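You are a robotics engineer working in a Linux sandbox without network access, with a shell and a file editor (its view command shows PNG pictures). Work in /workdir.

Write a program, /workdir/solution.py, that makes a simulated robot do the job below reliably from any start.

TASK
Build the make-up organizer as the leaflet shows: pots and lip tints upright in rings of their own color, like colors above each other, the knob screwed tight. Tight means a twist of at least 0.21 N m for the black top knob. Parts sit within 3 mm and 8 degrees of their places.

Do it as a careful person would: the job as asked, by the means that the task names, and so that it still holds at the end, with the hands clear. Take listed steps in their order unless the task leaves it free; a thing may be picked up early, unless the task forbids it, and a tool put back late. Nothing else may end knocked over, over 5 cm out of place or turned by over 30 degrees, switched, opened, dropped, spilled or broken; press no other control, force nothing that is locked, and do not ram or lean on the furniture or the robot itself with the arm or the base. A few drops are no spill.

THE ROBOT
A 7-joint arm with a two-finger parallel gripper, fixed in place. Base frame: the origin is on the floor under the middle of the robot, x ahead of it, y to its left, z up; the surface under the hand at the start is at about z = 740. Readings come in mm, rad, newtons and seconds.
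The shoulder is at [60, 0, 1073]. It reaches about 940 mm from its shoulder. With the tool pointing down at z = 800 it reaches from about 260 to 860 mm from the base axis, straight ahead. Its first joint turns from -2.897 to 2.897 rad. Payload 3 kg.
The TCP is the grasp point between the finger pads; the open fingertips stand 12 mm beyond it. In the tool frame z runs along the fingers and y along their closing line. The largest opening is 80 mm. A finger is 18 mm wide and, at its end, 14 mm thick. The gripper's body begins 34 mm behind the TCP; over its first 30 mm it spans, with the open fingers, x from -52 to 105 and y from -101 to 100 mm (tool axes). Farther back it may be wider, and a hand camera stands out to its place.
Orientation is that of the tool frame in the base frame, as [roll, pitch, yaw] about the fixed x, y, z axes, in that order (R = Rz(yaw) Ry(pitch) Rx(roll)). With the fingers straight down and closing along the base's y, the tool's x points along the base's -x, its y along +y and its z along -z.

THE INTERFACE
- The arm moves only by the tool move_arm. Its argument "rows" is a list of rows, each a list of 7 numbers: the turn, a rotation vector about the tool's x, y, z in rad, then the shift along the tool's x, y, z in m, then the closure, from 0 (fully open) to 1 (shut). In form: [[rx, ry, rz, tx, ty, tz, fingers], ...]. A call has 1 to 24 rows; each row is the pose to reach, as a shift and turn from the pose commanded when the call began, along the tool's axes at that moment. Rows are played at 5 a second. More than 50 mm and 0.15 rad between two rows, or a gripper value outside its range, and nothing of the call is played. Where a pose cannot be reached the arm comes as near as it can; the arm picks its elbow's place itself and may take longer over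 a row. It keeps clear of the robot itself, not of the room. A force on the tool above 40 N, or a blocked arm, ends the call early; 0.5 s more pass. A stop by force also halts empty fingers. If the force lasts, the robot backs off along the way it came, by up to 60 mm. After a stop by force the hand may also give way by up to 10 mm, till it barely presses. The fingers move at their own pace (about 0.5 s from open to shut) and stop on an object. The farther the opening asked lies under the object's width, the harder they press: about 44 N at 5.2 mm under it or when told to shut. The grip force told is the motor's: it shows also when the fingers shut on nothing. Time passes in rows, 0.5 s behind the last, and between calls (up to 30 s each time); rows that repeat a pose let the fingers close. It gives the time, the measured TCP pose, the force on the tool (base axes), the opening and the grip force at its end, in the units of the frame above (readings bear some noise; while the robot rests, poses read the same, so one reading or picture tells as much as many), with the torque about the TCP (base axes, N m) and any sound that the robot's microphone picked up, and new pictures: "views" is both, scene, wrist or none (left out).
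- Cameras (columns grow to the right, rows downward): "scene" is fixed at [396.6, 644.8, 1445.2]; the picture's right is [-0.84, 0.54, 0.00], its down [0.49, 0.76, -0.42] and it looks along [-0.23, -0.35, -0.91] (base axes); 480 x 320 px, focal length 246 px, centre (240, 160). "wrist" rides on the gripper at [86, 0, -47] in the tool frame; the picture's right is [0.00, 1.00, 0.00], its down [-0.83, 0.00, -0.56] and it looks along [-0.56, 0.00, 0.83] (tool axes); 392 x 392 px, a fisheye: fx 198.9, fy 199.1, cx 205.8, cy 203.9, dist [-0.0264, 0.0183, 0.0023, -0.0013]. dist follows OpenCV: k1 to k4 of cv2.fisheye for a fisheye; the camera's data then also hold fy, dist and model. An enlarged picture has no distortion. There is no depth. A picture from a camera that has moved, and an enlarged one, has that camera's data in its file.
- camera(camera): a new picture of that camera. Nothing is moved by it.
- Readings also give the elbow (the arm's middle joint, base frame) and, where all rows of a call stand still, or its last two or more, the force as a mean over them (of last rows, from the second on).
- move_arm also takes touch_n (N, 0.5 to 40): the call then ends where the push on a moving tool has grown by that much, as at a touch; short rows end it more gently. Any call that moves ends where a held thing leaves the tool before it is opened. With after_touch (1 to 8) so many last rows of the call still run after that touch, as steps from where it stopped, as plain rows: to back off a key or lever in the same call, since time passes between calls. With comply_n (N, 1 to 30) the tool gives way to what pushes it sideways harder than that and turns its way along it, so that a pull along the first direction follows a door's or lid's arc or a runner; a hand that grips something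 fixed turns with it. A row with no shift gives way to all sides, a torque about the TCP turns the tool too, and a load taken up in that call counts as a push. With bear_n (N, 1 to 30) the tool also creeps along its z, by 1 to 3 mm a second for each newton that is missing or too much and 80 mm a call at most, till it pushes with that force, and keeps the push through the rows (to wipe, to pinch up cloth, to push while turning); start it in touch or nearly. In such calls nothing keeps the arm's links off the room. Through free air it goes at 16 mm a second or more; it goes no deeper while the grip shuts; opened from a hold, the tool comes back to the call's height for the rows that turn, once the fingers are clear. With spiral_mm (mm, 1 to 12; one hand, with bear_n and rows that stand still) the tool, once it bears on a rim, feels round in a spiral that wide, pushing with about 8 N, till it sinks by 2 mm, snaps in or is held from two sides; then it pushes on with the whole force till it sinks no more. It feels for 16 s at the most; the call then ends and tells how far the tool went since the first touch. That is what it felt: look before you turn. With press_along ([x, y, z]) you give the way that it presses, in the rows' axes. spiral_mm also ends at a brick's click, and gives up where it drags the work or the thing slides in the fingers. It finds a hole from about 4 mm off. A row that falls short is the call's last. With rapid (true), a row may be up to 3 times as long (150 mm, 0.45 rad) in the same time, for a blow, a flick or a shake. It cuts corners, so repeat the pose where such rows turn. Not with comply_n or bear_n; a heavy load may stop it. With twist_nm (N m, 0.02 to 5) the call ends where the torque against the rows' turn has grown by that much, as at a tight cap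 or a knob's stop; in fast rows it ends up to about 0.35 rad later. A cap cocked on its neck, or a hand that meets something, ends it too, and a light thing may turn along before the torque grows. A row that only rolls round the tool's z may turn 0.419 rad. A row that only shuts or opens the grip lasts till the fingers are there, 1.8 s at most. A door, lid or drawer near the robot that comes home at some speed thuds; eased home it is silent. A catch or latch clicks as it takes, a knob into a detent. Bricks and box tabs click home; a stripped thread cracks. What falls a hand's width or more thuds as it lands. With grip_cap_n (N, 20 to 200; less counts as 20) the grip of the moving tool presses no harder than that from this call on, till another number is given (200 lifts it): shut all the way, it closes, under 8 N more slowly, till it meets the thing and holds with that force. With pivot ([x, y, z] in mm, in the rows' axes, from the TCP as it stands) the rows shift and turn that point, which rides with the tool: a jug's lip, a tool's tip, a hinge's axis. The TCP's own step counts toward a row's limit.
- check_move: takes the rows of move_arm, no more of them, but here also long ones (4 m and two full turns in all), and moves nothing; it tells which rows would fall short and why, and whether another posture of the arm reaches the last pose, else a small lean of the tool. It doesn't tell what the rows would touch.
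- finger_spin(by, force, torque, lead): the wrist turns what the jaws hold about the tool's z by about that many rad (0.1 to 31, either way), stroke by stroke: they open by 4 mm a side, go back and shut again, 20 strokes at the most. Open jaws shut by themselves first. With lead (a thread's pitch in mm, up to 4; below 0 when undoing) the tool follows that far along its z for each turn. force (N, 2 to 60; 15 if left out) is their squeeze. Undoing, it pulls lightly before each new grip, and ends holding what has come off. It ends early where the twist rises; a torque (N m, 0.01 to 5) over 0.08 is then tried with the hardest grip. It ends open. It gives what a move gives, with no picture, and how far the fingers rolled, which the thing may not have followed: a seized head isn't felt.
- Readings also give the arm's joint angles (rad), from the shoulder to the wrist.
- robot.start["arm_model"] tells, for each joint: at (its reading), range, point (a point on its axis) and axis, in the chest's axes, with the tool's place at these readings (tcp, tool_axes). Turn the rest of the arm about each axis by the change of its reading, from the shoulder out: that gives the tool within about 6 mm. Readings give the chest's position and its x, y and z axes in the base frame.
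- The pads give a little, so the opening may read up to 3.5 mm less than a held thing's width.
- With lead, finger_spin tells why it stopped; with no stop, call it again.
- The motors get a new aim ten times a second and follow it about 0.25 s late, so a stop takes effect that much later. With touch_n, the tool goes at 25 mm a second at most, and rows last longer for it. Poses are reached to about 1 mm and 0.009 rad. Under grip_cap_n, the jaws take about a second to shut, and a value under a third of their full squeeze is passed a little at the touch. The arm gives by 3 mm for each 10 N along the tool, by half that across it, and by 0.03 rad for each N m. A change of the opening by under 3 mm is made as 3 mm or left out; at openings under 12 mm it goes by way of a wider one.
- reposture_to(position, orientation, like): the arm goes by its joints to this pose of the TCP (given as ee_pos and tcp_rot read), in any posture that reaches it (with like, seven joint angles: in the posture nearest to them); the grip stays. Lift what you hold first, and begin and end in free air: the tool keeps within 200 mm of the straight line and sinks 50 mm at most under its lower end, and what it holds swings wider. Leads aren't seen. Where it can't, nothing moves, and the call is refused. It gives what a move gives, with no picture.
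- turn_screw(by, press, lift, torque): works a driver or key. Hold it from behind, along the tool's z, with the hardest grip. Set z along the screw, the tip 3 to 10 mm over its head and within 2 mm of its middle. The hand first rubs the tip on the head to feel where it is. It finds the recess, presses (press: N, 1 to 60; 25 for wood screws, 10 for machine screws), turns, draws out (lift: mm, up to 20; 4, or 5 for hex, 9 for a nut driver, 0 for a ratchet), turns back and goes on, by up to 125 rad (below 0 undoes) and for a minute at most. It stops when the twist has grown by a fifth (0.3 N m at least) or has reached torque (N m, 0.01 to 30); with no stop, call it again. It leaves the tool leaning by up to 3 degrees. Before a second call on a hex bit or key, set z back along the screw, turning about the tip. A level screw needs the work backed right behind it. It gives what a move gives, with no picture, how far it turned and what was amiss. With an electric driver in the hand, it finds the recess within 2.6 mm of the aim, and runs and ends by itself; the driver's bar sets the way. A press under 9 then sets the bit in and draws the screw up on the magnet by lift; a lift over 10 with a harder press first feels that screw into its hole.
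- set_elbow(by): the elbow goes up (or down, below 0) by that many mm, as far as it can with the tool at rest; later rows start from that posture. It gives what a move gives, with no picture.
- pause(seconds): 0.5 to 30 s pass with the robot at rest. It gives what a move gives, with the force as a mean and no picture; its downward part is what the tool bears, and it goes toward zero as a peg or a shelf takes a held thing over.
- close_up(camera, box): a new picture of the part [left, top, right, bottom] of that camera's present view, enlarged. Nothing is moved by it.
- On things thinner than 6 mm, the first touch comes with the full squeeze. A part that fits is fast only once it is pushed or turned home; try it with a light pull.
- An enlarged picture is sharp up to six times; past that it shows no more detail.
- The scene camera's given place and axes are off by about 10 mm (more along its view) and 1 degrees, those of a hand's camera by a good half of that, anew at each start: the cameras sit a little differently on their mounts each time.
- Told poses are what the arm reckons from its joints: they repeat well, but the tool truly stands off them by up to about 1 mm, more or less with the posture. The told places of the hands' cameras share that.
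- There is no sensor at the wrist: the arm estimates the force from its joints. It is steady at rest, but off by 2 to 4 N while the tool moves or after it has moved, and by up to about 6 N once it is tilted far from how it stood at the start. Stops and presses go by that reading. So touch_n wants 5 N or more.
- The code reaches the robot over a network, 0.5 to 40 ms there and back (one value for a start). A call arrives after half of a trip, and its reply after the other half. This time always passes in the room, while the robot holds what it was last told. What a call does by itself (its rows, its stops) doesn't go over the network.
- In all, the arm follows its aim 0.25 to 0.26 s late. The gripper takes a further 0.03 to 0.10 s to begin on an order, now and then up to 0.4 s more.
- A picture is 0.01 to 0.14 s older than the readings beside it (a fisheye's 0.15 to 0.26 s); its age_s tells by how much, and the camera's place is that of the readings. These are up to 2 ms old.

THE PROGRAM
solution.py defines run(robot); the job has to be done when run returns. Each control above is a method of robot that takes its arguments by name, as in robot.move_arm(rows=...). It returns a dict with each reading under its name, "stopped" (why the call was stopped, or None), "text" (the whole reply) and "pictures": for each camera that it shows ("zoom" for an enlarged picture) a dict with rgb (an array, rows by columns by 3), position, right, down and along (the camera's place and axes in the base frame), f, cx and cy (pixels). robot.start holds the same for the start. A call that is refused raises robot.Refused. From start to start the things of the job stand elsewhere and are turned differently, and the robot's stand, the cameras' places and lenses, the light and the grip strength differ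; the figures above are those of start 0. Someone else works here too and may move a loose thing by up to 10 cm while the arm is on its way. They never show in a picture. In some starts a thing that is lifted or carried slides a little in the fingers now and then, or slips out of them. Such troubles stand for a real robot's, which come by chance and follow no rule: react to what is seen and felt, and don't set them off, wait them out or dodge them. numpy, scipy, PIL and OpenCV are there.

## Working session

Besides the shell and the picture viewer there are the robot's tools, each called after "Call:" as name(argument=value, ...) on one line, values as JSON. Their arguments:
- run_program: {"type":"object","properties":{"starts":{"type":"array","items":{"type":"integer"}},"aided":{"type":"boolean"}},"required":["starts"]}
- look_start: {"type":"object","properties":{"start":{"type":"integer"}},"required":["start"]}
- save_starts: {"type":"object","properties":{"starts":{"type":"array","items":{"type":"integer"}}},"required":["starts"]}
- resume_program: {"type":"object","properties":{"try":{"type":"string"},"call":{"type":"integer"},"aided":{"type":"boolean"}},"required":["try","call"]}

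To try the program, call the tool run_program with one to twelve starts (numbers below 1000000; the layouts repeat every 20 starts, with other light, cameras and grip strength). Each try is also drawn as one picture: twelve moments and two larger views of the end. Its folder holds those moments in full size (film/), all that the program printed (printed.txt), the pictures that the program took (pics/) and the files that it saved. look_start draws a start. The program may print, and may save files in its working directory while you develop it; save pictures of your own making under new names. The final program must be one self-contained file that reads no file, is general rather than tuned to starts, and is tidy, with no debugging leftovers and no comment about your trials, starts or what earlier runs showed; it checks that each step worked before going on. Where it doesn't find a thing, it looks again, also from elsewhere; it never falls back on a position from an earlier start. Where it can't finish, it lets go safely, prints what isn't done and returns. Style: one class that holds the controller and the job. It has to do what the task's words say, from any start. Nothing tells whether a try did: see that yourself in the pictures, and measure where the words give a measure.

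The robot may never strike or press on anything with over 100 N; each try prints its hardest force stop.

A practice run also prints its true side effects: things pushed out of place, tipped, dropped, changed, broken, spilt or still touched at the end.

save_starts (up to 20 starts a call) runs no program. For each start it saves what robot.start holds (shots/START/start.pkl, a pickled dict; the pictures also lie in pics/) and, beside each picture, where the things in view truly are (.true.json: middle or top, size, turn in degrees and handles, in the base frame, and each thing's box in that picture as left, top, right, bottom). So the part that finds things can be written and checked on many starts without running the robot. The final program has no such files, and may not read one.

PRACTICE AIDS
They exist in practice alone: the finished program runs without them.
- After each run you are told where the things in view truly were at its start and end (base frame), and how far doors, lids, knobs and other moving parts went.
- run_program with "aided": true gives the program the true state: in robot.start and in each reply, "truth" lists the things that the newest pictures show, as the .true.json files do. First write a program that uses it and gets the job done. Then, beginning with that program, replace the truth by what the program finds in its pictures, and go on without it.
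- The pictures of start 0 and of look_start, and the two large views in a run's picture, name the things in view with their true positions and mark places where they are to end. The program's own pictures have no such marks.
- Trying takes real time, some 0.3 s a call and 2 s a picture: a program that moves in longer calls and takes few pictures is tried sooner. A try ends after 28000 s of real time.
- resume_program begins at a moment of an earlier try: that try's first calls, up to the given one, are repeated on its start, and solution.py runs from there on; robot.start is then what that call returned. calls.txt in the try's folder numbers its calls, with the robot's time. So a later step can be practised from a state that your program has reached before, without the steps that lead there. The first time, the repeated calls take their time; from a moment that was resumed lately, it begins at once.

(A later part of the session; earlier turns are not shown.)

```bash
cd /workdir; ls runs/064_start1023 | head -30; grep -n -E "^   \[" runs/064_start1023/log.txt | head -60; cat runs/064_start1023/printed.txt | tail -20; cat dev/wrap.py
```

```text
0085_survey.pkl
0096_locate.pkl
0108_locate.pkl
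0120_locate.pkl
0120_state.pkl
0123_confirm.pkl
0130_gauge.pkl
0143_locate.pkl
0143_state.pkl
0146_confirm.pkl
0153_gauge.pkl
0169_locate.pkl
0169_state.pkl
0175_confirm.pkl
0182_gauge.pkl
0188_confirm.pkl
0188_state.pkl
0195_confirm.pkl
0203_gauge.pkl
0205_gauge.pkl
0213_gauge.pkl
0221_gauge.pkl
0228_confirm.pkl
0228_state.pkl
0236_confirm.pkl
0243_gauge.pkl
0249_confirm.pkl
0249_state.pkl
0256_confirm.pkl
0263_gauge.pkl
99:   [283 move_arm] stopped in row 1: the force on the tool passed its limit at 150 N (the readings are from after the stop); the commanded pose is now the measured one | None | 
138:   [358 reposture] [0.883, -0.166, 0.021, 2.421, 0.003, 0.888, 1.681]
162:   [413 reposture_to] the held thing left the tool; the commanded pose is now the measured one | None | ([593.0, 68.9, 1009.0], '0]]; heard: thud; stops so far: 1, the hardest at 150 N; stopped: the held thing left the tool; the commanded pose is now the measured one')
163:   [413 reposture] [0.613, 0.0, -0.396, 2.283, -0.571, 0.803, -1.492]
172:   [482 reposture] [0.002, -0.506, -0.009, 2.728, -0.054, 0.953, -0.759]
173:   [510 reposture] [1.052, -0.171, 0.073, 2.409, 0.37, 1.087, 0.92]
174:   [528 reposture] [0.702, 0.126, -0.007, 2.063, -0.058, 0.974, -1.234]
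197:   [616 reposture] [-0.024, -0.143, -0.017, 2.436, -0.051, 0.709, 0.255]
234:   [678 move_arm] stopped in row 2: it sank and bears again, or is held from two sides; the commanded pose is now the measured one | None | ([393.9, 322.1, 878.1], '0]]; stops so far: 1, the hardest at 150 N; stopped in row 2: it sank and bears again, or is held from two sides; the commanded pose is now the measured one')
237:   [681 finger_spin] None | None | ([392.8, 321.5, 873.9], '0]]; stops so far: 1, the hardest at 150 N; fingers rolled: 18.85; strokes: 7')
238:   [682 finger_spin] None | None | ([392.2, 322.2, 871.5], '0]]; stops so far: 1, the hardest at 150 N; fingers rolled: 15.708; strokes: 6')
239:   [683 finger_spin] the twist at the wrist rose to the torque asked for | None | ([392.6, 321.8, 871.3], '0]]; stops so far: 1, the hardest at 150 N; fingers rolled: 3.665; strokes: 4; stopped: the twist at the wrist rose to the torque asked for')
240:   [684 finger_spin] the twist at the wrist rose to the torque asked for | None | ([392.6, 321.3, 871.4], '0]]; stops so far: 1, the hardest at 150 N; fingers rolled: 0.017; strokes: 2; stopped: the twist at the wrist rose to the torque asked for')
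305:   [837 move_arm] stopped in row 4: the held thing left the tool; the commanded pose is now the measured one | None | 
307:   [848 reposture] [0.466, -0.459, 0.021, 2.742, 0.396, 0.75, -1.36]
329:   [923 reposture] [0.586, -0.368, 0.019, 2.655, 0.243, 0.754, -1.138]
Trying again: the orange pot slipped out of the fingers.
Trying again: the pink tint slipped out of the fingers.
The organizer is built.
calls 926 sim 1893s wall 2345s in calls 1905s; missed 2 slid 3 fail 0


# ======== dev wrapper
import pickle, time, base64, zlib, traceback
np.set_printoptions(precision=2, suppress=True, linewidth=200)
class Counting:
    def __init__(s, r, start, n): s.r=r; s.n=n; s.start=start; s.Refused=r.Refused; s.wall=0; s.t0=time.time(); s.n0=n; s.truth=[]
    def __getattr__(s, k):
        f=getattr(s.r,k)
        def g(**kw):
            if s.n>LIMIT+s.n0 or time.time()-s.t0>WALL: raise KeyboardInterrupt
            s.n+=1; t=time.time(); out=f(**kw); s.wall+=time.time()-t
            if k=='finger_spin' or 'spiral_mm' in kw or out.get('sound') or (out.get('stopped') and 'as much' not in out['stopped']) or (k=='check_move' and 'short' in out['text']): LOG.append(f"   [{s.n} {k}] {out.get('stopped')} | {out.get('sound')} | {out['text'][:120] if k=='check_move' else (out['ee_pos'],out['text'][out['text'].find('chest axes')+60:][-200:].replace(chr(10),'; ')) if k!='move_arm' or 'spiral_mm' in kw else ''}")
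            if out.get('truth'): s.truth=out['truth']
            if k=='reposture_to': LOG.append(f"   [{s.n} reposture] {out['joint angles']}")
            return out
        return g
SURVEY=False; FORCE=[]; LOG=[]; LIMIT=750; WALL=2100; TROUBLES=4
def desc(T):
    return 'None' if T is None else f"{T[:3,3].round(1)} ax{T[:3,2].round(3)} yaw{np.degrees(np.arctan2(T[1,0],T[0,0])):.1f}"
class Dev(Organizer):
    count=0; pending=None; dropped=[]
    def log(s,*a): LOG.append(f"{s.robot.n:4d} t{s.reading['t']:.0f} "+' '.join(str(x) for x in a))
    def develop(s,shot,wrist=True):
        p=super().develop(shot,wrist); p.jpg=cv2.imencode('.png',shot['rgb'])[1]; p.call=s.robot.n; return p
    def keep(s,tag,pictures,**kw):
        ps=[Record(**{k:v for k,v in vars(p).items() if k not in('lab','hsv','likeness','eye','depth','vacant')}) for p in pictures]
        name=f'{s.robot.n:04d}_{tag}.pkl'
        pickle.dump(dict(pictures=ps,state=s.state(),**kw),open(name,'wb'))
    def state(s):
        return dict(base=s.base,board=s.board,site=s.site,mount=s.mount,aim=s.aim,opening=s.opening,fixtures=s.fixtures,leaflet=s.leaflet,n=s.robot.n,reading={k:v for k,v in s.reading.items() if k!='pictures'},
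                    parts=[{k:v for k,v in vars(p).items() if k in('pose','seen','done','tries')} for p in s.parts],held=[i for i,p in enumerate(s.parts) if p is s.held],
                    grip=s.grip and Record(**{k:v for k,v in vars(s.grip).items() if k!='points'}),start={k:(v if k!='pictures' else {'wrist':{**v['wrist'],'rgb':np.zeros(v['wrist']['rgb'].shape[:2]+(0,))}}) for k,v in s.robot.start.items()})
    def snap(s,*a):
        s.last=super().snap(*a); return s.last
    def fit(s,*a,**k):
        r=super().fit(*a,**k); s.fits=getattr(s,'fits',[])[-50:]+[(a[1],*r)]; return r
    def feel_height(s):
        z=s.site[2,3]; r=super().feel_height(); s.log('feel_height',r,round(z,1),s.site[2,3].round(1)); return r
    def find_leaflet(s,P):
        s.keep('survey',P); super().find_leaflet(P); lf=s.leaflet[0]; s.log('leaflet',round(lf[0]-lf[3]),round(lf[2],3))
    def calibrate(s,P,**k):
        q=super().calibrate(P,**k); s.log('calibrate',round(q,2),s.site[:3,3],s.mount[:3,3]); return q
    def spot_base(s,*a):
        r=super().spot_base(*a); s.log('spot_base',round(r[0],2),desc(r[1])); return r
    def find_in_holders(s,P):
        super().find_in_holders(P)
        s.log('holders',[(round(float(q),2),p.pose is not None and round(float(p.pose[0,3]),1)) for (a,T,q),p in zip(s.fits[-8:],s.parts)])
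    def locate(s,part,P,lo,hi,hints=(),decoys=()):
        t=time.process_time(); r=super().locate(part,P,lo,hi,hints,decoys); s.log('locate',part.name,round(r[0],2),desc(r[1]),s.tru(r[1]) if r[1] is not None and len(P)<6 else '',f'{time.process_time()-t:.1f}s')
        if len(P)<6: s.keep('locate',P,part=part.name,result=r,box=(lo,hi),hints=hints,truth=s.robot.truth)
        return r
    def confirm(s,part,T):
        r=super().confirm(part,T); a,F,q=s.fits[-1]; m=s.match(part.shape,F[None],s.views([s.last],s.obstacles(part)))[0]
        s.log('confirm',part.name,'FAIL' if r is None else 'ok',f'sup {q:.2f} match {m:.2f} d',(F-T)[:3,3].round(1),round(turn_of(F[:3,:3]@T[:3,:3].T)[2]*1e3)); s.keep('confirm',[s.last],part=part.name,expected=T,result=(q,F)); return r
    def plan(s,part,stance):
        t=time.process_time(); g=super().plan(part,stance)
        if g: T=part.pose@g.pose; s.log('PLAN',part.name,stance,f'risk {g.risk:.1f} w{g.width} at',inv(g.pose)[:3,3].round(1),f'lean {np.arcsin(T[2,0]):.2f} head {np.degrees(np.arctan2(-T[0,1],T[1,1])):.0f} {time.process_time()-t:.1f}s')
        else: s.log('PLAN',part.name,stance,f'none {time.process_time()-t:.1f}s')
        return g
    def take(s,part,grip):
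        super().take(part,grip); s.log('took',s.reading['opening'],s.tru(s.tool()@inv(grip.pose)) if 0 else '')
    def drag(s,part):
        t=time.process_time(); r=super().drag(part); s.log('DRAG',part.name,r,desc(part.pose)); return r
    def plan_drag(s,part):
        t=time.process_time(); r=super().plan_drag(part); s.log('plan_drag',desc(r[1]),r[0],r[2],f'{time.process_time()-t:.1f}s'); return r
    def travel(s,end,opening=None):
        k=[i for i,p in enumerate(s.parts) if p is s.held]
        if k and k[0] in s.force and k[0] not in s.dropped:
            s.dropped=s.dropped+k; way=s.route(s.aim,end); poses=[]
            for stop in way: poses+=s.line(stop,start=poses[-1] if poses else None)
            n=int(np.random.default_rng(int(s.reading['t']*10)).uniform(.15,1)*len(poses)); rows=s.rows(poses[max(0,n-18):n+2]) if n<=18 else None
            if rows is None: s.play(poses[:n-18]); rows=s.rows(poses[n-18:n+2])
            for r in rows[-2:]: r[6]=float(max(0,1-(s.reading['opening']+5)/80))
            s.reading=s.robot.move_arm(rows=rows+rows[-1:]*2,views='none'); s.aim=s.tool(); lost,s.held=s.held,None; lost.seen=(s.aim@inv(s.grip.pose))[:3,3]; s.opening=s.reading['opening']
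            s.log('FORCED DROP',lost.name,n,len(poses),lost.seen.round()); raise RuntimeError('forced')
        return super().travel(end,opening)
    def tru(s,T):
        if not s.robot.truth: return ''
        e,t=min(((carry(inv(s.site),t['centre'])-T[:3,3],t) for t in s.robot.truth),key=lambda x:np.linalg.norm(x[0]))
        return f" TRUE{(e@s.tool()[:3,:3]).round(1)} tilt {t['tilt']}/{np.degrees(np.arccos(T[2,2].clip(-1,1))):.0f}" if np.linalg.norm(e)<60 else ''
    def gauge(s,p):
        a=s.grip.settled; s.keep('gauge',[p],part=s.held.name,before=a,expected=s.tool()@inv(a),result=(0,None)); s.fits=[]; r=super().gauge(p); A,B=inv(a),inv(s.grip.pose); T=inv(s.tool()); w=max(s.fits[1:],key=lambda f:f[2]); W=T@w[1]
        s.log('gauge','SLID' if r else '',f'sup {s.fits[0][2]:.2f} d',(B-A)[:3,3].round(1),(turn_of(B[:3,:3]@A[:3,:3].T)*1e3).round(),f'wide {w[2]:.2f}',(W-A)[:3,3].round(1),(turn_of(W[:3,:3]@A[:3,:3].T)*1e3).round(),s.tru(s.tool()@B))
        f=f'{s.robot.n:04d}_gauge.pkl'; d=pickle.load(open(f,'rb')); d['result']=(0,s.tool()@B); pickle.dump(d,open(f,'wb')); return r
    def hover(s,stance):
        r=super().hover(stance); T=s.aim; s.log('hover',r[0],r[1][:3,3].round(),f'lean {np.arcsin(T[2,0]):.2f} head {np.degrees(np.arctan2(-T[0,1],T[1,1])):.0f}'); return r
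    def align(s,T,p):
        r=super().align(T,p); a,F,q=s.fits[-1]; s.log(f'align sup {q:.2f}',(r-T)[:3,3].round(1),(turn_of(r[:3,:3]@T[:3,:3].T)*1e3).round()); return r
    def settle(s,goal,lever=0):
        n=s.robot.n; super().settle(goal,lever); T=s.tool(); s.log('settle',s.robot.n-n,(T-goal)[:3,3].round(1),(turn_of(T[:3,:3]@goal[:3,:3].T)*1e3).round())
    def height_over(s,T):
        h=super().height_over(T)
        if s.pending!=s.robot.n: s.log('height',(s.tool()@inv(s.grip.pose)-T)[:3,3].round(1),'F',(np.array(s.reading['wrist_force'])@s.aim[:3,:3].T@s.aim[:3,:3]@s.site[:3,:3]).round(1),'M',(np.array(s.reading['torque'])@s.site[:3,:3]).round(2))
        s.pending=s.robot.n; return h
    def insert(s,T):
        r=super().insert(T)
        if not r: s.log('insert MISSED')
        return r
    def track_base(s):
        a=s.base; super().track_base(); s.log('track_base',[round(f[2],2) for f in s.fits[-2:]],desc(s.fits[-1][1]),'->',desc(s.base))
    def lift(s,h):
        r=super().lift(h)
        if not r: s.log('STUCK',s.reading['wrist_force'])
        return r
    def lower(s,T):
        s.pending=s.robot.n; return super().lower(T)
    def rate(s,part,*a,**k):
        r=super().rate(part,*a,**k)
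        if part.done: s.log('rate',part.name,round(r[0],2),desc(r[1]))
        return r
    def leave(s,stance,T):
        p=s.held; super().leave(stance,T); s.log('== delivered',p.name,stance,p.done,'' if p.done else desc(p.pose))
    def advance(s,parts):
        pickle.dump(s.state(),open(f'{s.robot.n:04d}_state.pkl','wb'))
        if SURVEY: raise KeyboardInterrupt
        s.troubles=getattr(s,'troubles',0)
        if s.troubles>TROUBLES: raise KeyboardInterrupt
        try: super().advance(parts)
        except Exception as e: s.log('!! TROUBLE',repr(e),'' if type(e) in(RuntimeError,LookupError) else traceback.format_exc()[-600:]); s.troubles+='forced' not in repr(e); raise
    def survey(s,*a,**k):
        if not (RESUME and s.count==0): super().survey(*a,**k)
        s.count+=1
    def find_site(s): return [] if RESUME else super().find_site()
RESUME=None
def run(robot):
    st=RESUME and pickle.loads(zlib.decompress(base64.b64decode(RESUME))); t=time.time()
    o=Dev(Counting(robot,st['start'] if st else robot.start,st['n'] if st else 0))
    g=np.random.default_rng(int(abs(robot.start['pictures']['scene']['position'][0])*100)) if not st else None
    o.force=FORCE if isinstance(FORCE,list) else [int(g.choice(c)) for c in FORCE]
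    if st:
        o.board=st.get('board',(st.get('board_hue'),.46))
        for k in('site','mount','aim','opening','fixtures','reading'): setattr(o,k,st.get(k,26))
        o.leaflet=st.get('leaflet') or o.fixtures[-22:]; o.base=st.get('base',np.eye(4)); o.fixtures=BOARD_SOLIDS+slid(BASE_SOLIDS,o.base)
        for p,d in zip(o.parts,st['parts']): vars(p).update(d)
    try: o.work()
    except KeyboardInterrupt: print('ABORTED')
    except Exception: print(traceback.format_exc()[-900:])
    finally:
        print(f"calls {o.robot.n} sim {o.reading['t']:.0f}s wall {time.time()-t:.0f}s in calls {o.robot.wall:.0f}s; missed {sum('MISSED' in l for l in LOG)} slid {sum('SLID' in l for l in LOG)} fail {sum('FAIL' in l for l in LOG)}")
        open('log.txt','w').write('\n'.join(LOG)+'\n'); pickle.dump(o.state(),open('end.pkl','wb'))
```

```bash
cd /workdir; sed -n 85,112p runs/064_start1023/log.txt | cut -c1-260; sed -n 272,292p runs/064_start1023/calls.txt | cut -c1-300; cat src/c_hand.py
```

```text
 252 t518 PLAN walnut rail place risk 7.4 w5.000000000000015 at [-41.2   0.   14. ] lean -0.00 head 0 4.1s
 256 t529 confirm walnut rail ok sup 0.74 match 0.29 d [ 0.4 -0.1  0. ] 0
 259 t533 took 4.3 
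 263 t542 gauge SLID sup 0.58 d [ 0.5 -0.4  2. ] [-1. 41.  0.] wide 0.85 [ 0.5 -0.4  2. ] [-1. 41.  0.]  TRUE[ 1.1  0.9 -0.1] tilt 3/3
 265 t544 gauge  sup 0.85 d [-0.2  0.1 -0.2] [-0.  1.  0.] wide 0.85 [-0.3  0.1 -0.1] [-0.  1.  0.]  TRUE[ 0.9 -0.1 -0. ] tilt 1/1
 265 t544 hover place [-81.  -0.  29.] lean -0.04 head 90
 265 t544 align sup 0.80 [ 0.  -0.   0.1] [1. 0. 1.]
 268 t549 settle 3 [-0.  -0.  -0.3] [-3. -2.  4.]
 269 t550 height [-0.2  0.7 26.5] F [0.8 1.6 1.7] M [-0.14 -0.03  0.17]
 270 t553 height [-0.5  0.6 -0.5] F [-0.4  1.2  2.3] M [-0.07 -0.11  0.14]
 273 t556 confirm walnut rail ok sup 0.73 match 0.24 d [ 0.1  1.  -0. ] 2
 273 t556 == delivered walnut rail place True 
 276 t556 PLAN white divider place risk 6.1 w5.000000000000002 at [-16.1  -0.   20.4] lean -0.14 head 180 2.8s
 280 t566 confirm white divider ok sup 0.87 match 0.47 d [-0.5  0.1  0. ] 1
   [283 move_arm] stopped in row 1: the force on the tool passed its limit at 150 N (the readings are from after the stop); the commanded pose is now the measured one | None | 
 284 t571 took 4.6 
 288 t578 gauge  sup 0.69 d [-0.3 -0.4 -0.7] [ 8. -6. -2.] wide 0.74 [ 2.  -0.5 -3. ] [ 7. 32. -1.]  TRUE[0.2 0.3 0.3] tilt 1/0
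 288 t578 hover place [ -0. -43.  37.] lean -0.14 head 90
 288 t578 align sup 0.78 [-0.1 -0.3  0.1] [-0.  0.  0.]
 291 t583 settle 3 [0.4 0.5 0.4] [ 0. -7.  2.]
 292 t588 height [-0.1  0.3 -0.1] F [0.2 0.6 3.1] M [-0.23 -0.    0.28]
 295 t591 confirm white divider ok sup 0.84 match 0.45 d [ 0.4 -0.7  0. ] -10
 295 t591 == delivered white divider place True 
 298 t591 PLAN white divider place risk 6.0 w5.0000000000000036 at [-16.1   0.   20.4] lean -0.14 head -180 4.6s
 301 t602 confirm white divider ok sup 0.85 match 0.36 d [-0.5  0.4  0. ] 0
 304 t606 took 5.0 
 307 t612 gauge  sup 0.83 d [-0.1  0.4 -0.2] [-0. -2. -1.] wide 0.84 [ 2.1  0.4 -2.3] [-0. 39. -1.]  TRUE[0.3 0.3 1. ] tilt 0/0
 307 t612 hover place [43. -0. 37.] lean -0.14 head 180
272 556.3 s move_arm
273 556.3 s close_up
274 557.1 s check_move
275 557.7 s check_move
276 558.2 s check_move
277 560.1 s move_arm
278 564.9 s move_arm
279 566.2 s move_arm
280 566.2 s close_up
281 567.0 s move_arm
282 569.0 s move_arm
283 569.9 s move_arm
284 571.0 s move_arm
285 572.3 s move_arm
286 576.9 s move_arm
287 578.4 s move_arm
288 578.4 s close_up
289 580.2 s move_arm
290 581.7 s move_arm
291 583.2 s move_arm
292 587.9 s move_arm


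# ---------------------------------------------------------------- the hand

CAMERA, VIEW = np.array([86.0, 0, -47]), np.array([-0.56, 0, 0.83])
HAND_BODY = np.vstack([
    shell((-28, 28), (-104, 104), (-100, -33), 9)[::2], shell((-28, 28), (-104, 104), (-34, -32), 6),
    shell((-54, -28), (-18, 18), (-80, -40), 6), shell((-46, 46), (-94, 46), (-190, -105), 22),
    carry(pose((91, 0, -61), turn([0, -0.59, 0])), shell((-14.5, 14.5), (-14.5, 14.5), (-14.5, 14.5), 6)),
    carry(pose((55, 0, -77), turn([0, -0.43, 0])), shell((-28, 28), (-9, 9), (-8, 8), 7))])
PAD = lattice(np.arange(-8.25, 9, 1.5), [0], np.arange(-8.25, 12, 1.5))


def hand_points(opening):
    """Points on the hand, in the tool frame."""
    finger = shell((-9.5, 9.5), (0, 14), (-33, 12), 4.8)
    finger[:, 1] = opening / 2 + finger[:, 1] * np.interp(finger[:, 2], (-20, -3), (26 / 14, 1))
    return np.vstack([finger, finger * [1, -1, 1], HAND_BODY])


def hand_solids(opening):
    """What of the hand stands in its camera's view, in the tool frame."""
    half = opening / 2
    return [block((-23, 23), (-102, 102), (-100, -34.5))] + [
        block((-11.5, 11.5), np.multiply(y, side), z) for side in (1, -1)
        for y, z in (((half - 1, half + 21), (-11, 14)), ((half + 3, half + 29), (-34, -7)))]


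class Organizer:
    """The controller and the job. A step that goes wrong raises RuntimeError and is tried anew."""

    def __init__(self, robot):
        self.robot = robot
        self.reading = robot.start
        self.site = pose((0, 0, 752))
        self.base, self.mount = np.eye(4), np.eye(4)
        self.board = (28.0, 0.46)
        self.aim = self.tool()
        self.opening, self.headroom = 80.0, 0.0
        self.fixtures, self.leaflet = [], []
        self.parts = kit()
        self.tier = next(part for part in self.parts if part.kind == 'tier')
        self.held = self.grip = None
        self.misses, self.doubts = [], []
        self.random = np.random.default_rng(0)

    # ------------------------------------------------------------ the arm

    def tool(self):
        rotation = Rotation.from_euler('xyz', self.reading['tcp_rot']).as_matrix()
        return inv(self.site) @ pose(self.reading['ee_pos'], rotation)

    def set_site(self, site):
        self.aim = inv(site) @ self.site @ self.aim
        self.site = site

    def shoulder(self):
        start = self.robot.start
        return carry(inv(self.site), np.add(start['chest position'], start['arm_model']['point'][0]))

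    def arm_at(self, angles):
        """The tool's pose, the joints' axes and points on them, for each row of joint angles."""
        model = self.robot.start['arm_model']
        frame = inv(self.site) @ pose(np.tile(self.robot.start['chest position'], (len(angles), 1)))
        axes, points = [], []
        for change, axis, point in zip((angles - model['at']).T, model['axis'], model['point']):
            axes.append(frame[:, :3, :3] @ axis)
            points.append(frame[:, :3, :3] @ point + frame[:, :3, 3])
            rotation = turn(np.outer(change, unit(np.array(axis))))
            frame = frame @ pose(point - rotation @ point, rotation)
        return frame @ pose(model['tcp'], np.transpose(model['tool_axes'])), np.stack(axes, 1), np.stack(points, 1)

    def wrist_room(self, angles, shifts=0):
        """How far the wrist and the forearm's end keep from all things, for each row of joint angles."""
        _, axes, points = self.arm_at(angles)
        middles = (points[:, 5] + shifts)[:, None] + np.linspace(-35, 110, 5)[:, None] * axes[:, 5, None]
        return gaps(middles, self.obstacles(), 100).min(1) - 52

    def postures(self, tools):
        """Elbow-up joint angles for the tool poses, and the margin of each to the arm's limits and to things."""
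        tools = np.asarray(tools)
        limits = np.array(self.robot.start['arm_model']['range'])
        outward = (tools[:, :3, 3] - 200 * tools[:, :3, 2] - self.shoulder()) @ self.site[:3, :3].T
        across = tools[:, :3, 1] @ self.site[:3, :3].T
        angles = np.tile([0, 0.4, 0, 2.0, 0, 0.9, 0], (len(tools), 1))
        angles[:, 0] = np.arctan2(outward[:, 1], outward[:, 0])
        angles[:, 6] = wrap(angles[:, 0] - np.arctan2(-across[:, 0], across[:, 1]), limits[6].mean())
        ease = np.array([1, 1, 0.3, 1, 0.6, 1, 1])
        for _ in range(16):
            now, axes, points = self.arm_at(angles)
            miss = np.c_[(tools - now)[:, :3, 3] / 300, turn_of(tools[:, :3, :3] @ now[:, :3, :3].swapaxes(1, 2))]
            effect = np.dstack([np.cross(axes, now[:, None, :3, 3] - points) / 300, axes]) * ease[:, None]
            damped = effect.swapaxes(1, 2) @ effect + 1e-4 * np.eye(6)
            step = ease * (effect @ np.linalg.solve(damped, miss[..., None]))[..., 0]
            angles += step / np.maximum(1, abs(step).max(1, keepdims=True) / 0.4)
        margins = np.c_[angles - limits[:, 0], limits[:, 1] - angles + [0, 0, 0, 0.1, 0, 0, 0], angles[:, 3] - 0.5,
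                        1 - abs(angles[:, 2]), 2 - abs(angles[:, 4]), self.wrist_room(angles) / 80]
        return angles, np.where(abs(miss).max(1) < 1e-3, margins.min(1), -1)

    def rows(self, poses):
        steps = inv(self.aim) @ np.asarray(poses)
        closure = np.full(len(steps), np.clip(1 - self.opening / 80, 0, 1))
        turns = turn_of(steps[:, :3, :3])
        for last, this in zip(turns, turns[1:]):
            this += unit(this) * 2 * np.pi * np.round((last - this) @ unit(this) / (2 * np.pi))
        return np.c_[turns, steps[:, :3, 3] / 1000, closure].tolist()

    def play(self, poses, **options):
        """Plays the poses as rows and tells whether a touch, if one was asked for, ended them."""
        for first in range(0, len(poses), 20):
            way = np.array([self.aim, *poses[first:first + 20]])
            self.reading = self.robot.move_arm(rows=self.rows(way[1:]), views='none', **options)
            stopped, tool = self.reading['stopped'], self.tool()
            self.aim = way[-1]
            if stopped:
                fine = [p for a, b in zip(way, way[1:]) for p in between(a, b, np.linspace(0, 1, 21))]
                self.aim = min(fine, key=lambda p: np.dot(apart(p, tool), (1, 50)))
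            distance, angle = apart(self.aim, tool)
            if distance > (8 if options else 4) or angle > 0.04:
                self.aim = tool
            if self.held and self.reading['opening'] < self.grip.opening - 2.5:
                lost, self.held = self.held, None
                lost.seen = (tool @ inv(self.grip.pose))[:3, 3]
                raise RuntimeError(f'the {lost.name} slipped out of the fingers')
            if stopped and 'touch_n' in options and ('as much as was asked' in stopped or 'force' in stopped):
                return True
            if stopped or 'out of reach' in self.reading['text']:
                self.headroom = min(self.headroom + 25 * bool(stopped), 75)
                raise RuntimeError(f'a move was cut short: {stopped or "out of reach"}')
        return False

    def line(self, end, step=40.0, start=None):
        start = self.aim if start is None else start
        distance, angle = apart(start, end)
        count = int(max(distance / step, angle / 0.14)) + 1
        return between(start, end, np.arange(1, count + 1) / count)

    def go(self, end, step=40.0, rest=1, **options):
        return self.play(self.line(end, step) + [end] * rest, **options)

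    def set_jaws(self, opening):
        """Moves the jaws. The jolt of their meeting a thing may end the call, which is then given once more."""
        self.opening = opening
        if self.play([self.aim] * 3, touch_n=40):
            self.play([self.aim] * 3)

    def settle(self, goal, lever=0.0):
        """Brings the tool to the goal in spite of the joints' friction, by coming in from the same
        side again and again. The lever is how far from the tool an error of angle matters."""
        side = np.cross(UP, unit(goal[:3, 3] - self.shoulder()))
        offset = pose(2 * side + 7 * UP, turn(0.016 * UP + 0.012 * np.cross(side, UP)))
        aim = goal
        for _ in range(3):
            away = pose(aim[:3, 3] + offset[:3, 3], offset[:3, :3] @ aim[:3, :3])
            self.play(self.line(away) + [away] + between(away, aim, (0.55, 0.9, 1)))
            tool = self.tool()
            shift, spin = (goal - tool)[:3, 3], turn_of(goal[:3, :3] @ tool[:3, :3].T)
            if np.linalg.norm(shift[:2] + lever * np.cross(spin, -UP)[:2] / 3) < 0.3 and abs(spin[2]) * lever < 0.3:
                break
            aim = pose(self.aim[:3, 3] + 0.8 * shift, turn(0.8 * spin) @ self.aim[:3, :3])

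    def route(self, start, end):
        """The poses of a way up, across over all that stands there, and down."""
        distance, angle = apart(start, end)
        (first, last), _ = self.postures([start, end])
        count = int(max(distance / 20, abs(last - first).max() / 0.09, angle / 0.09)) + 2
        shares = (1 - np.cos(np.linspace(0, np.pi, count + 1)))[:, None] / 2
        angles = first + shares * (last - first)
        way = self.arm_at(angles)[0]
        shifts = start[:3, 3] + shares * (end - start)[:3, 3] - way[:, :3, 3]
        way[:, :3, 3] += shifts
        way[0], way[-1] = start, end
        points = carry(way, self.load_points(max(self.opening, self.reading['opening'])))
        lifts = np.zeros(len(way))
        floor = (55 if self.held else 85) + self.headroom
        while (low := (gaps(points + lifts[:, None, None] * UP, self.obstacles(self.held), 14).min(1) < 14)
               | (self.wrist_room(angles, shifts + lifts[:, None] * UP) < 14)
               | (points[..., 2].min(1) + lifts < floor)).any():
            lifts += 6 * low
        heights = ndimage.maximum_filter1d(way[:, 2, 3] + lifts, 3)
        way[:, 2, 3] = np.minimum(np.maximum.accumulate(heights), np.maximum.accumulate(heights[::-1])[::-1])
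        return [*way, end]

    def straighten(self):
        """Brings the elbow back up, high over the table, if it has swung aside."""
        angles = np.array(self.reading['joint angles'])
        if abs(angles[1]) < 0.15 or abs(self.postures([self.tool()])[0][0] - angles).max() < 0.65:
            return
        spot = self.aim[:3, 3]
        high = self.route(self.aim, pose((min(spot[0], 100), spot[1], max(spot[2], 260)), self.aim[:3, :3]))
        self.follow(high)
        goal, like = self.site @ self.aim, self.postures([self.aim])[0][0]
        orientation = Rotation.from_matrix(goal[:3, :3]).as_euler('xyz')
        with suppress(self.robot.Refused):
            self.reading = self.robot.reposture_to(position=goal[:3, 3].tolist(), orientation=orientation.tolist(),
                                                   like=like.tolist())

    def follow(self, way):
        poses = []
        for stop in way[:-1]:
            poses += self.line(stop, start=poses[-1] if poses else None)
        self.play(poses + [poses[-1]] + self.line(way[-1], 25, poses[-1]) + [way[-1]] * 2)

    def travel(self, end, opening=None):
        self.straighten()
        way = self.route(self.aim, end)
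        if opening is not None:
            if apart(way[0], self.aim)[0] > 1:
                self.go(way[0], rest=0)
            self.opening = opening
            way = self.route(self.aim, end)
        self.follow(way)

    def reachable(self, *tools):
        """Whether the robot itself finds that it can go through these poses."""
        self.straighten()
        way = []
        for end in tools:
            route = self.route(way[-1] if way else self.aim, end)
            way += [route[k] for k in np.linspace(0, len(route) - 2, 6).astype(int)] + [end]
        try:
            return 'short' not in self.robot.check_move(rows=self.rows(way))['text']
        except self.robot.Refused:
            return False

    # ------------------------------------------------------------ what stands in the way

    @staticmethod
    def solids_of(part, placed):
        """Upright solids that hold the part at the given pose."""
        x, y, z = placed[:3, 3]
        if part.kind == 'tier' and placed[2, 2] > 0.998:
            return [drum(*carry(placed, (*solid[:2], 0))[:2], solid[3], z + solid[6:]) for solid in TIER_SOLIDS]
        if part.kind == 'tier':
            return [drum(*point[:2], 2, (point[2] - 8, point[2])) for point in carry(placed, TIER_TOP)]
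        points = carry(placed, part.shape.points)
        heights = points[:, 2].min(), points[:, 2].max()
        if not part.flat and abs(placed[2, 2]) > 0.9:
            return [drum(x, y, np.linalg.norm(points[:, :2] - (x, y), axis=1).max(), heights)]
        along = placed[:, 0 if part.flat and abs(placed[2, 0]) < 0.9 else 2]
        angle = np.arctan2(along[1], along[0])
        local = points @ yaw(angle)
        return [block(*[(v.min(), v.max()) for v in local.T[:2]], heights, angle)]

    def loose_solids(self, but=None):
        return [solid for part in self.parts if part.pose is not None and part is not but
                for solid in self.solids_of(part, part.pose)]

    def obstacles(self, but=None):
        return self.fixtures + self.leaflet + self.loose_solids(but)

    def load_points(self, opening):
        """Points on the hand and on what it holds, in the tool frame."""
        points = hand_points(opening)
        return np.vstack([points, carry(inv(self.grip.pose), self.held.shape.points[::2])]) if self.held else points
```

```bash
cd /workdir; cat src/g_job.py
```

```text
    # ------------------------------------------------------------ handling

    def take(self, part, grip):
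        """Comes over the part, sees that it is still there, and grips it. A part that shows badly from
        here is believed when it has been found on the same spot again. A grip counts as a miss until it holds."""
        self.misses.append(part.pose @ grip.pose)
        self.travel(raised(part.pose @ grip.pose, 45), grip.gape)
        placed = self.confirm(part, part.pose)
        if placed is None and not any(apart(doubt, part.pose)[0] < 3 for doubt in self.doubts):
            self.doubts.append(part.pose)
            part.pose = None
            raise RuntimeError(f'the {part.name} is not where it was')
        placed = part.pose if placed is None else placed
        by_edges = part.flat and abs(grip.pose[1, 1]) < 0.5
        pick = raised(placed @ grip.pose, -1.2 * by_edges)
        self.go(raised(pick, 30), rest=0)
        blocked = self.go(pick, 10, 1, touch_n=8) and self.tool()[2, 3] > pick[2, 3] + 2.5
        if not blocked:
            self.set_jaws(0)
        opening = self.reading['opening']
        if blocked or not min(grip.width, part.size[1]) - (3 if part.flat else 4) < opening < grip.width + 2.5:
            self.set_jaws(grip.gape)
            for other in self.parts:
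                if other is part or not other.done and other.pose is not None and apart(other.pose, placed)[0] < 70:
                    other.pose = None
            raise RuntimeError(f'the fingers missed the {part.name}')
        self.misses.pop()
        held = inv(self.tool()) @ placed
        held[1, 3] = 0
        square = abs(part.size - opening).argmin() if part.flat else abs(held[1, :3]).argmax()
        if not part.flat and abs(held[1, 2]) < 0.7:
            held[:3, :3] = swing(held[:3, 2], unit(held[:3, 2] * (1, 0, 1))) @ held[:3, :3]
        else:
            held[:3, :3] = swing(held[:3, square], np.array([0, np.copysign(1, held[1, square]), 0])) @ held[:3, :3]
        if part.flat:
            grip.width = part.size[square]
        grip.pose, grip.settled, grip.opening = inv(held), inv(held), opening
        self.held, self.grip = part, grip
        part.pose, part.wedged, part.done = None, False, False

    def lift(self, height):
        """Lifts the held part, and tells whether it came along. A knob stays if its thread has caught."""
        if self.held.kind == 'knob' and self.go(raised(self.aim, 8), 2, 0, touch_n=8):
            return False
        self.go(raised(self.aim, height), 9, 0)
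        return True

    def gauge(self, picture):
        """Measures how the part sits in the fingers, and tells whether it has slid."""
        part, tool = self.held, self.tool()
        held, solids = inv(self.grip.settled), self.obstacles()
        views = self.views([picture], solids)

        def fitted(start, freedom, reaches):
            placed, support = self.fit(part.shape, start, views, solids, np.array(freedom), reaches, tool[:3, :3])
            aside = np.linalg.norm((placed @ self.grip.settled - tool)[:2, 3])
            looks = self.match(part.shape, placed[None], views)[0]
            unlikely = np.clip(aside - 1.5, 0, 4) * 0.03 + max(apart(placed, tool @ held)[1] - 0.6, 0) / 2
            return support + looks / 3 - unlikely, placed

        score, placed = fitted(tool @ held, (0.4, 0.4, 0.4, 0.005, 0.004, 0.005), (1.5, 1.2, 1))
        slides = self.random.normal(size=(900, 3)) * (4, 5, 0.1)
        slides[600:, 2] = np.linspace(-1.3, 1.3, 300)
        tries = tool @ np.array([nudge((x, 0, z, 0, pitch, 0)) for x, z, pitch in slides]) @ held
        drops, pitches = (range(0, 33, 4), (-0.6, -0.3, 0, 0.3, 0.6)) if part.kind == 'tint' else ((0, 4, 8, 12), [0])
        starts = [tool @ nudge((0, 0, 0, 0, pitch, 0)) @ inv(tool) @ raised(tool @ held, -drop)
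                  for drop, pitch in product(drops, pitches)]
        starts += list(tries[np.argsort(-self.match(part.shape, tries, views))[:6 if score > 0.7 else 30]])
        better, shifted = max((fitted(start, (3, 0.4, 4, 0.005, 0.08, 0.005), (4, 3, 2, 1.2, 1)) for start in starts),
                           key=lambda result: result[0])
        has_slid = better > score + 0.07 and np.dot(apart(shifted, placed), (1, 30)) > 1.8
        self.grip.pose = inv(shifted if has_slid else placed) @ tool
        if has_slid:
            self.grip.settled = self.grip.pose
        return has_slid

    def hover(self, stance):
        """Brings the part over its berth, allowing for how it sits in the fingers. Gives the stance
        that is still to be had, the part's pose in it, and a picture of both. A round part that has
        slid far is no longer held well enough to go into its place."""
        part, first, picture = self.held, inv(self.grip.pose), None
        for _ in range(4):
            if stance == 'place' and part.round and apart(inv(self.grip.pose), first)[0] > 15:
                stance = 'stand'
            ladder = (*part.stances[part.stances.index(stance):], 'stand')
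            stance, tool = next(((s, tool) for s in ladder for tool in [self.berth(part, self.grip, s)[1]]
                                 if tool is not None), (stance, None))
            if tool is None and (picture is None or stance == 'place'):
                raise RuntimeError(f'there is no room to put the {part.name} down')
            if tool is None:
                break
            target = tool @ inv(self.grip.pose)
            self.travel(raised(tool, 16 + (part.entry - part.level + part.size[2] / 2 if stance == 'place' else 4)))
            points = carry(self.aim @ inv(self.grip.pose), part.shape.points)
            picture = self.snap(np.vstack([points, points - 18 * UP]), 26 if part.round else 14)
            if not self.gauge(picture):
                break
        return stance, target, picture

    def align(self, target, picture):
        """The target as the picture shows it, which is free of the arm's own errors."""
        part = self.held
        solids = self.obstacles() + self.solids_of(part, self.tool() @ inv(self.grip.pose))
        form, start = self.landmark()
        found = self.fit(form, start, [picture], solids, np.array([0.8, 0.8, 0.3, 1e-3, 1e-3, 0.004]), (2, 1.2, 1))[0]
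        return pose((found @ inv(start) @ target)[:3, 3], found[:3, :3] @ start[:3, :3].T @ target[:3, :3])

    def height_over(self, target):
        return (self.tool() @ inv(self.grip.pose))[2, 3] - target[2, 3]

    def lower(self, target):
        """Lowers the part till it stands at the target's height or something keeps it up. Tells how high it stays."""
        height = self.height_over(target)
        for _ in range(4):
            self.go(raised(self.aim, -height - 2.5), 3, touch_n=7)
            before, height = height, self.height_over(target)
            if height < 2.5 or height > before - 1.5:
                break
        return height

    def push_upright(self, part, propped):
        """Pushes the lower edge of a propped part to the board's rim, so that the part rises upright."""
        rim = RIM[np.linalg.norm(RIM[:, :3, 3] - propped[:3, 3], axis=1).argmin()]
        tool = self.pusher(rim, self.obstacles())
        if tool is not None and self.reachable(tool):
            self.travel(raised(tool, 45), 50)
            self.go(raised(tool, 10), 10, 0, touch_n=8)
            self.go(raised(tool, -5), 2, touch_n=5)
            self.go(raised(self.tool(), 1.5), 1)
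            self.go(pose(-33 * rim[:3, 1]) @ self.aim, 2, touch_n=10)
            self.go(pose(8 * rim[:3, 1] + 2 * UP) @ self.aim, 2, 0)
            self.go(raised(self.aim, 60), 15)
        return rim @ pose((0, 2.5, TABLE + part.size[2] / 2))

    def feel_in(self):
        """Lets the tool feel round for the opening, and push the part in."""
        self.reading = self.robot.move_arm(rows=self.rows([self.aim] * 2), views='none', bear_n=9, spiral_mm=4,
                                           press_along=(-self.aim[2, :3]).tolist())
        self.aim = self.tool()

    def insert(self, target):
        """Lowers the part into its place, or the knob onto its thread, and tells whether it went in."""
        part = self.held
        rise = part.entry - part.level + part.size[2] / 2 + 3
        self.settle(raised(target @ self.grip.pose, rise), part.size[0] / 2 * (not part.round))
        seat = raised(target, THREAD * (part.kind == 'knob'))
        if self.lower(seat) > 2.5 and not part.flat:
            self.feel_in()
        return self.height_over(seat) < (8 if part.flat else 2.5) or not self.lift(rise + 13 - self.height_over(target))

    def tighten(self):
        """Grips the knob anew on its axis and screws it down. Tells whether it is tight."""
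        middle, self.held = self.held.seen, None
        self.set_jaws(self.grip.width + 10)
        untwist = np.clip(self.reading['joint angles'][6] + 1.4, -2.8, 2.8)
        self.settle(pose(middle + 7 * UP, downward(np.arctan2(-self.aim[0, 1], self.aim[1, 1]) + untwist)))
        for _ in range(5):
            self.reading = self.robot.finger_spin(by=31, force=25, torque=0.33, lead=1.25)
            self.aim, self.opening = self.tool(), self.reading['opening']
            if 'torque' in (self.reading['stopped'] or '') and self.reading['fingers rolled'] < 1:
                return True
        return False

    def let_go(self):
        """Opens the fingers and rises."""
        self.held = None
        self.set_jaws(max(self.grip.width + 7, self.reading['opening']))
        self.play(self.line(raised(self.aim, 20), 10) + [raised(self.aim, 35)] + [raised(self.aim, 50)] * 3)

    def deliver(self, stance):
        """Puts the held part in its place, or down on a free spot."""
        for count, shift in enumerate((*SHIFTS[:None if self.held.flat else 4], None)):
            if count == 3:
                self.track_base()
            stance, target, picture = self.hover(stance if shift or stance != 'place' else 'stand')
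            if stance != 'place':
                self.go(raised(self.aim, -self.height_over(target) - 6), 4, touch_n=6)
                break
            if self.insert(self.align(target, picture) @ pose((*shift, 0))):
                break
        self.leave(stance, target)

    def leave(self, stance, target):
        """Lets go of the part where it has arrived, and looks at how it came to rest."""
        part = self.held
        part.seen = (self.tool() @ inv(self.grip.pose))[:3, 3]
        screwed = part.kind == 'knob' and stance == 'place'
        firm = not screwed or self.tighten()
        self.let_go()
        if screwed:
            self.track_base()
            target = self.places(part)[0]
        if stance == 'prop':
            target = self.push_upright(part, target)
        placed = self.confirm(part, target) if stance == 'place' else None
        if placed is not None:
            self.note(part, placed)
        if placed is None or not self.in_place(part):
            if stance == 'place':
                self.track_base()
            self.look_for(part, part.seen, 25, [target])
        part.done = stance == 'place' and firm and part.pose is not None and self.in_place(part)

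    # ------------------------------------------------------------ the job

    def move(self, part, stance):
        grip = self.plan(part, stance)
        if grip:
            self.take(part, grip)
            if self.lift(30):
                self.deliver(stance)
            else:
                self.leave('place', None)
        return bool(grip)

    def drag(self, part):
        """Pushes or draws a part that lies too near to other things into the open, with the shut fingers."""
        shift, tool, rise = self.plan_drag(part)
        if shift is None:
            return False
        self.travel(raised(tool, 25), 0)
        if self.go(raised(tool, -9), 2, touch_n=5):
            self.go(raised(self.tool(), rise))
            self.go(pose(shift + 6 * unit(shift)) @ self.aim, 2, 2, touch_n=20 if rise > 0 else 12)
        self.go(raised(self.aim, 40), 10)
        self.set_jaws(80)
        self.track_base()
        before = part.seen
        if self.look_for(part, before + shift / 2, 40):
            part.wedged = (part.seen - before) @ shift < shift @ shift / 5
        return True

    def advance(self, parts):
        """Takes one of the parts a step nearer to its place, or else clears room round it."""
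        for part in self.parts:
            if part.pose is None and (part.seen is not None or any(part is other for other in parts)):
                self.find(part)
        for part in parts:
            if part.kind != 'knob' and part.pose[2, 2] > 0.8 and self.in_place(part):
                part.done = True
                return
        on_base = [part for part in parts if abs(carry(part.pose, part.shape.points)[:, :2]).max(1).min() < 90]
        for group in (on_base, parts):
            for rung in range(4):
                if any((rung or part.pose[2, 2] > 0.8) and self.move(part, stance)
                       for part in group for stance in part.stances[rung:rung + 1]):
                    return
            if any(self.drag(part) for part in group):
                return
        others = [other for other in self.parts if other.round and not other.done and other.kind != parts[0].kind
                  and other.pose is not None and apart(other.pose, parts[0].pose)[0] < 170]
        for other in sorted(others, key=lambda other: apart(other.pose, parts[0].pose)[0]):
            if any(self.move(other, stance) for stance in other.stances[1:]):
                return
        parts[0].pose, parts[0].wedged = None, False
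        raise RuntimeError(f'the {parts[0].name} cannot be gripped')

    def back_off(self):
        """After a step that went wrong: rises, and puts down what is still in the fingers."""
        if not self.held and self.reading['opening'] > self.opening + 3:
            self.set_jaws(min(self.reading['opening'] + 7, 80))
        if self.tool()[2, 3] < 200:
            self.go(raised(self.tool(), 40), 15)
        if self.held:
            self.deliver('stand')

    def pursue(self, open_task):
        """Works on the parts of which the test is true, until there are none."""
        troubled = False
        for _ in range(45):
            try:
                if troubled:
                    self.back_off()
                    self.track_base()
                troubled, parts = False, list(filter(open_task, self.parts))
                if not parts:
                    return
                self.advance(parts)
            except (RuntimeError, ValueError, self.robot.Refused) as trouble:
                print(f'Trying again: {trouble}.')
                troubled = True
        raise LookupError(f'the {parts[0].name} would not go in')

    def inspect(self):
        """Looks the top of the organizer over, and takes back what does not stand in its place."""
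        pictures = self.look_around((0, 0, 100), 230, 90, 3, (-0.2, 0.1))
        for part in self.parts:
            if part.kind in ('knob', 'tint'):
                solids = self.obstacles(part)
                score, placed = self.rate(part, part.pose, self.views(pictures, solids), solids)
                self.note(part, placed)
                if score < SURE or not self.in_place(part):
                    part.done = self.look_for(part, part.seen, 25) and self.in_place(part)

    def build(self):
        self.survey(self.find_site())
        if any(part.pose is None for part in self.parts):
            self.survey([], (0.05, 0.35), ZONES + OUTSKIRTS)
        self.pursue(lambda part: part.kind in SQUAT and part.pose is not None and part.pose[2, 2] <= 0.8)
        for kind in KINDS:
            self.pursue(lambda part: part.kind == kind and not part.done)
        self.inspect()
        self.pursue(lambda part: not part.done)

    def give_up(self):
        """Sets down whatever is still in the fingers, and lifts the hand clear."""
        for step in (self.back_off, lambda: self.held and self.go(raised(self.aim, -250), 5, touch_n=5),
                     lambda: self.held and self.let_go(), lambda: self.go(raised(self.aim, 60))):
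            try:
                step()
            except (RuntimeError, ValueError, self.robot.Refused) as trouble:
                print(f'While stopping: {trouble}.')

    def work(self):
        """Does the job; whatever ends it early, the hand is emptied and lifted clear."""
        try:
            self.build()
        except Exception as trouble:
            print(f'Stopping: {trouble}.')
            self.give_up()
        missing = [part.name for part in self.parts if not part.done]
        print(f'Not done: {", ".join(missing)}.' if missing else 'The organizer is built.')


def run(robot):
    Organizer(robot).work()
```

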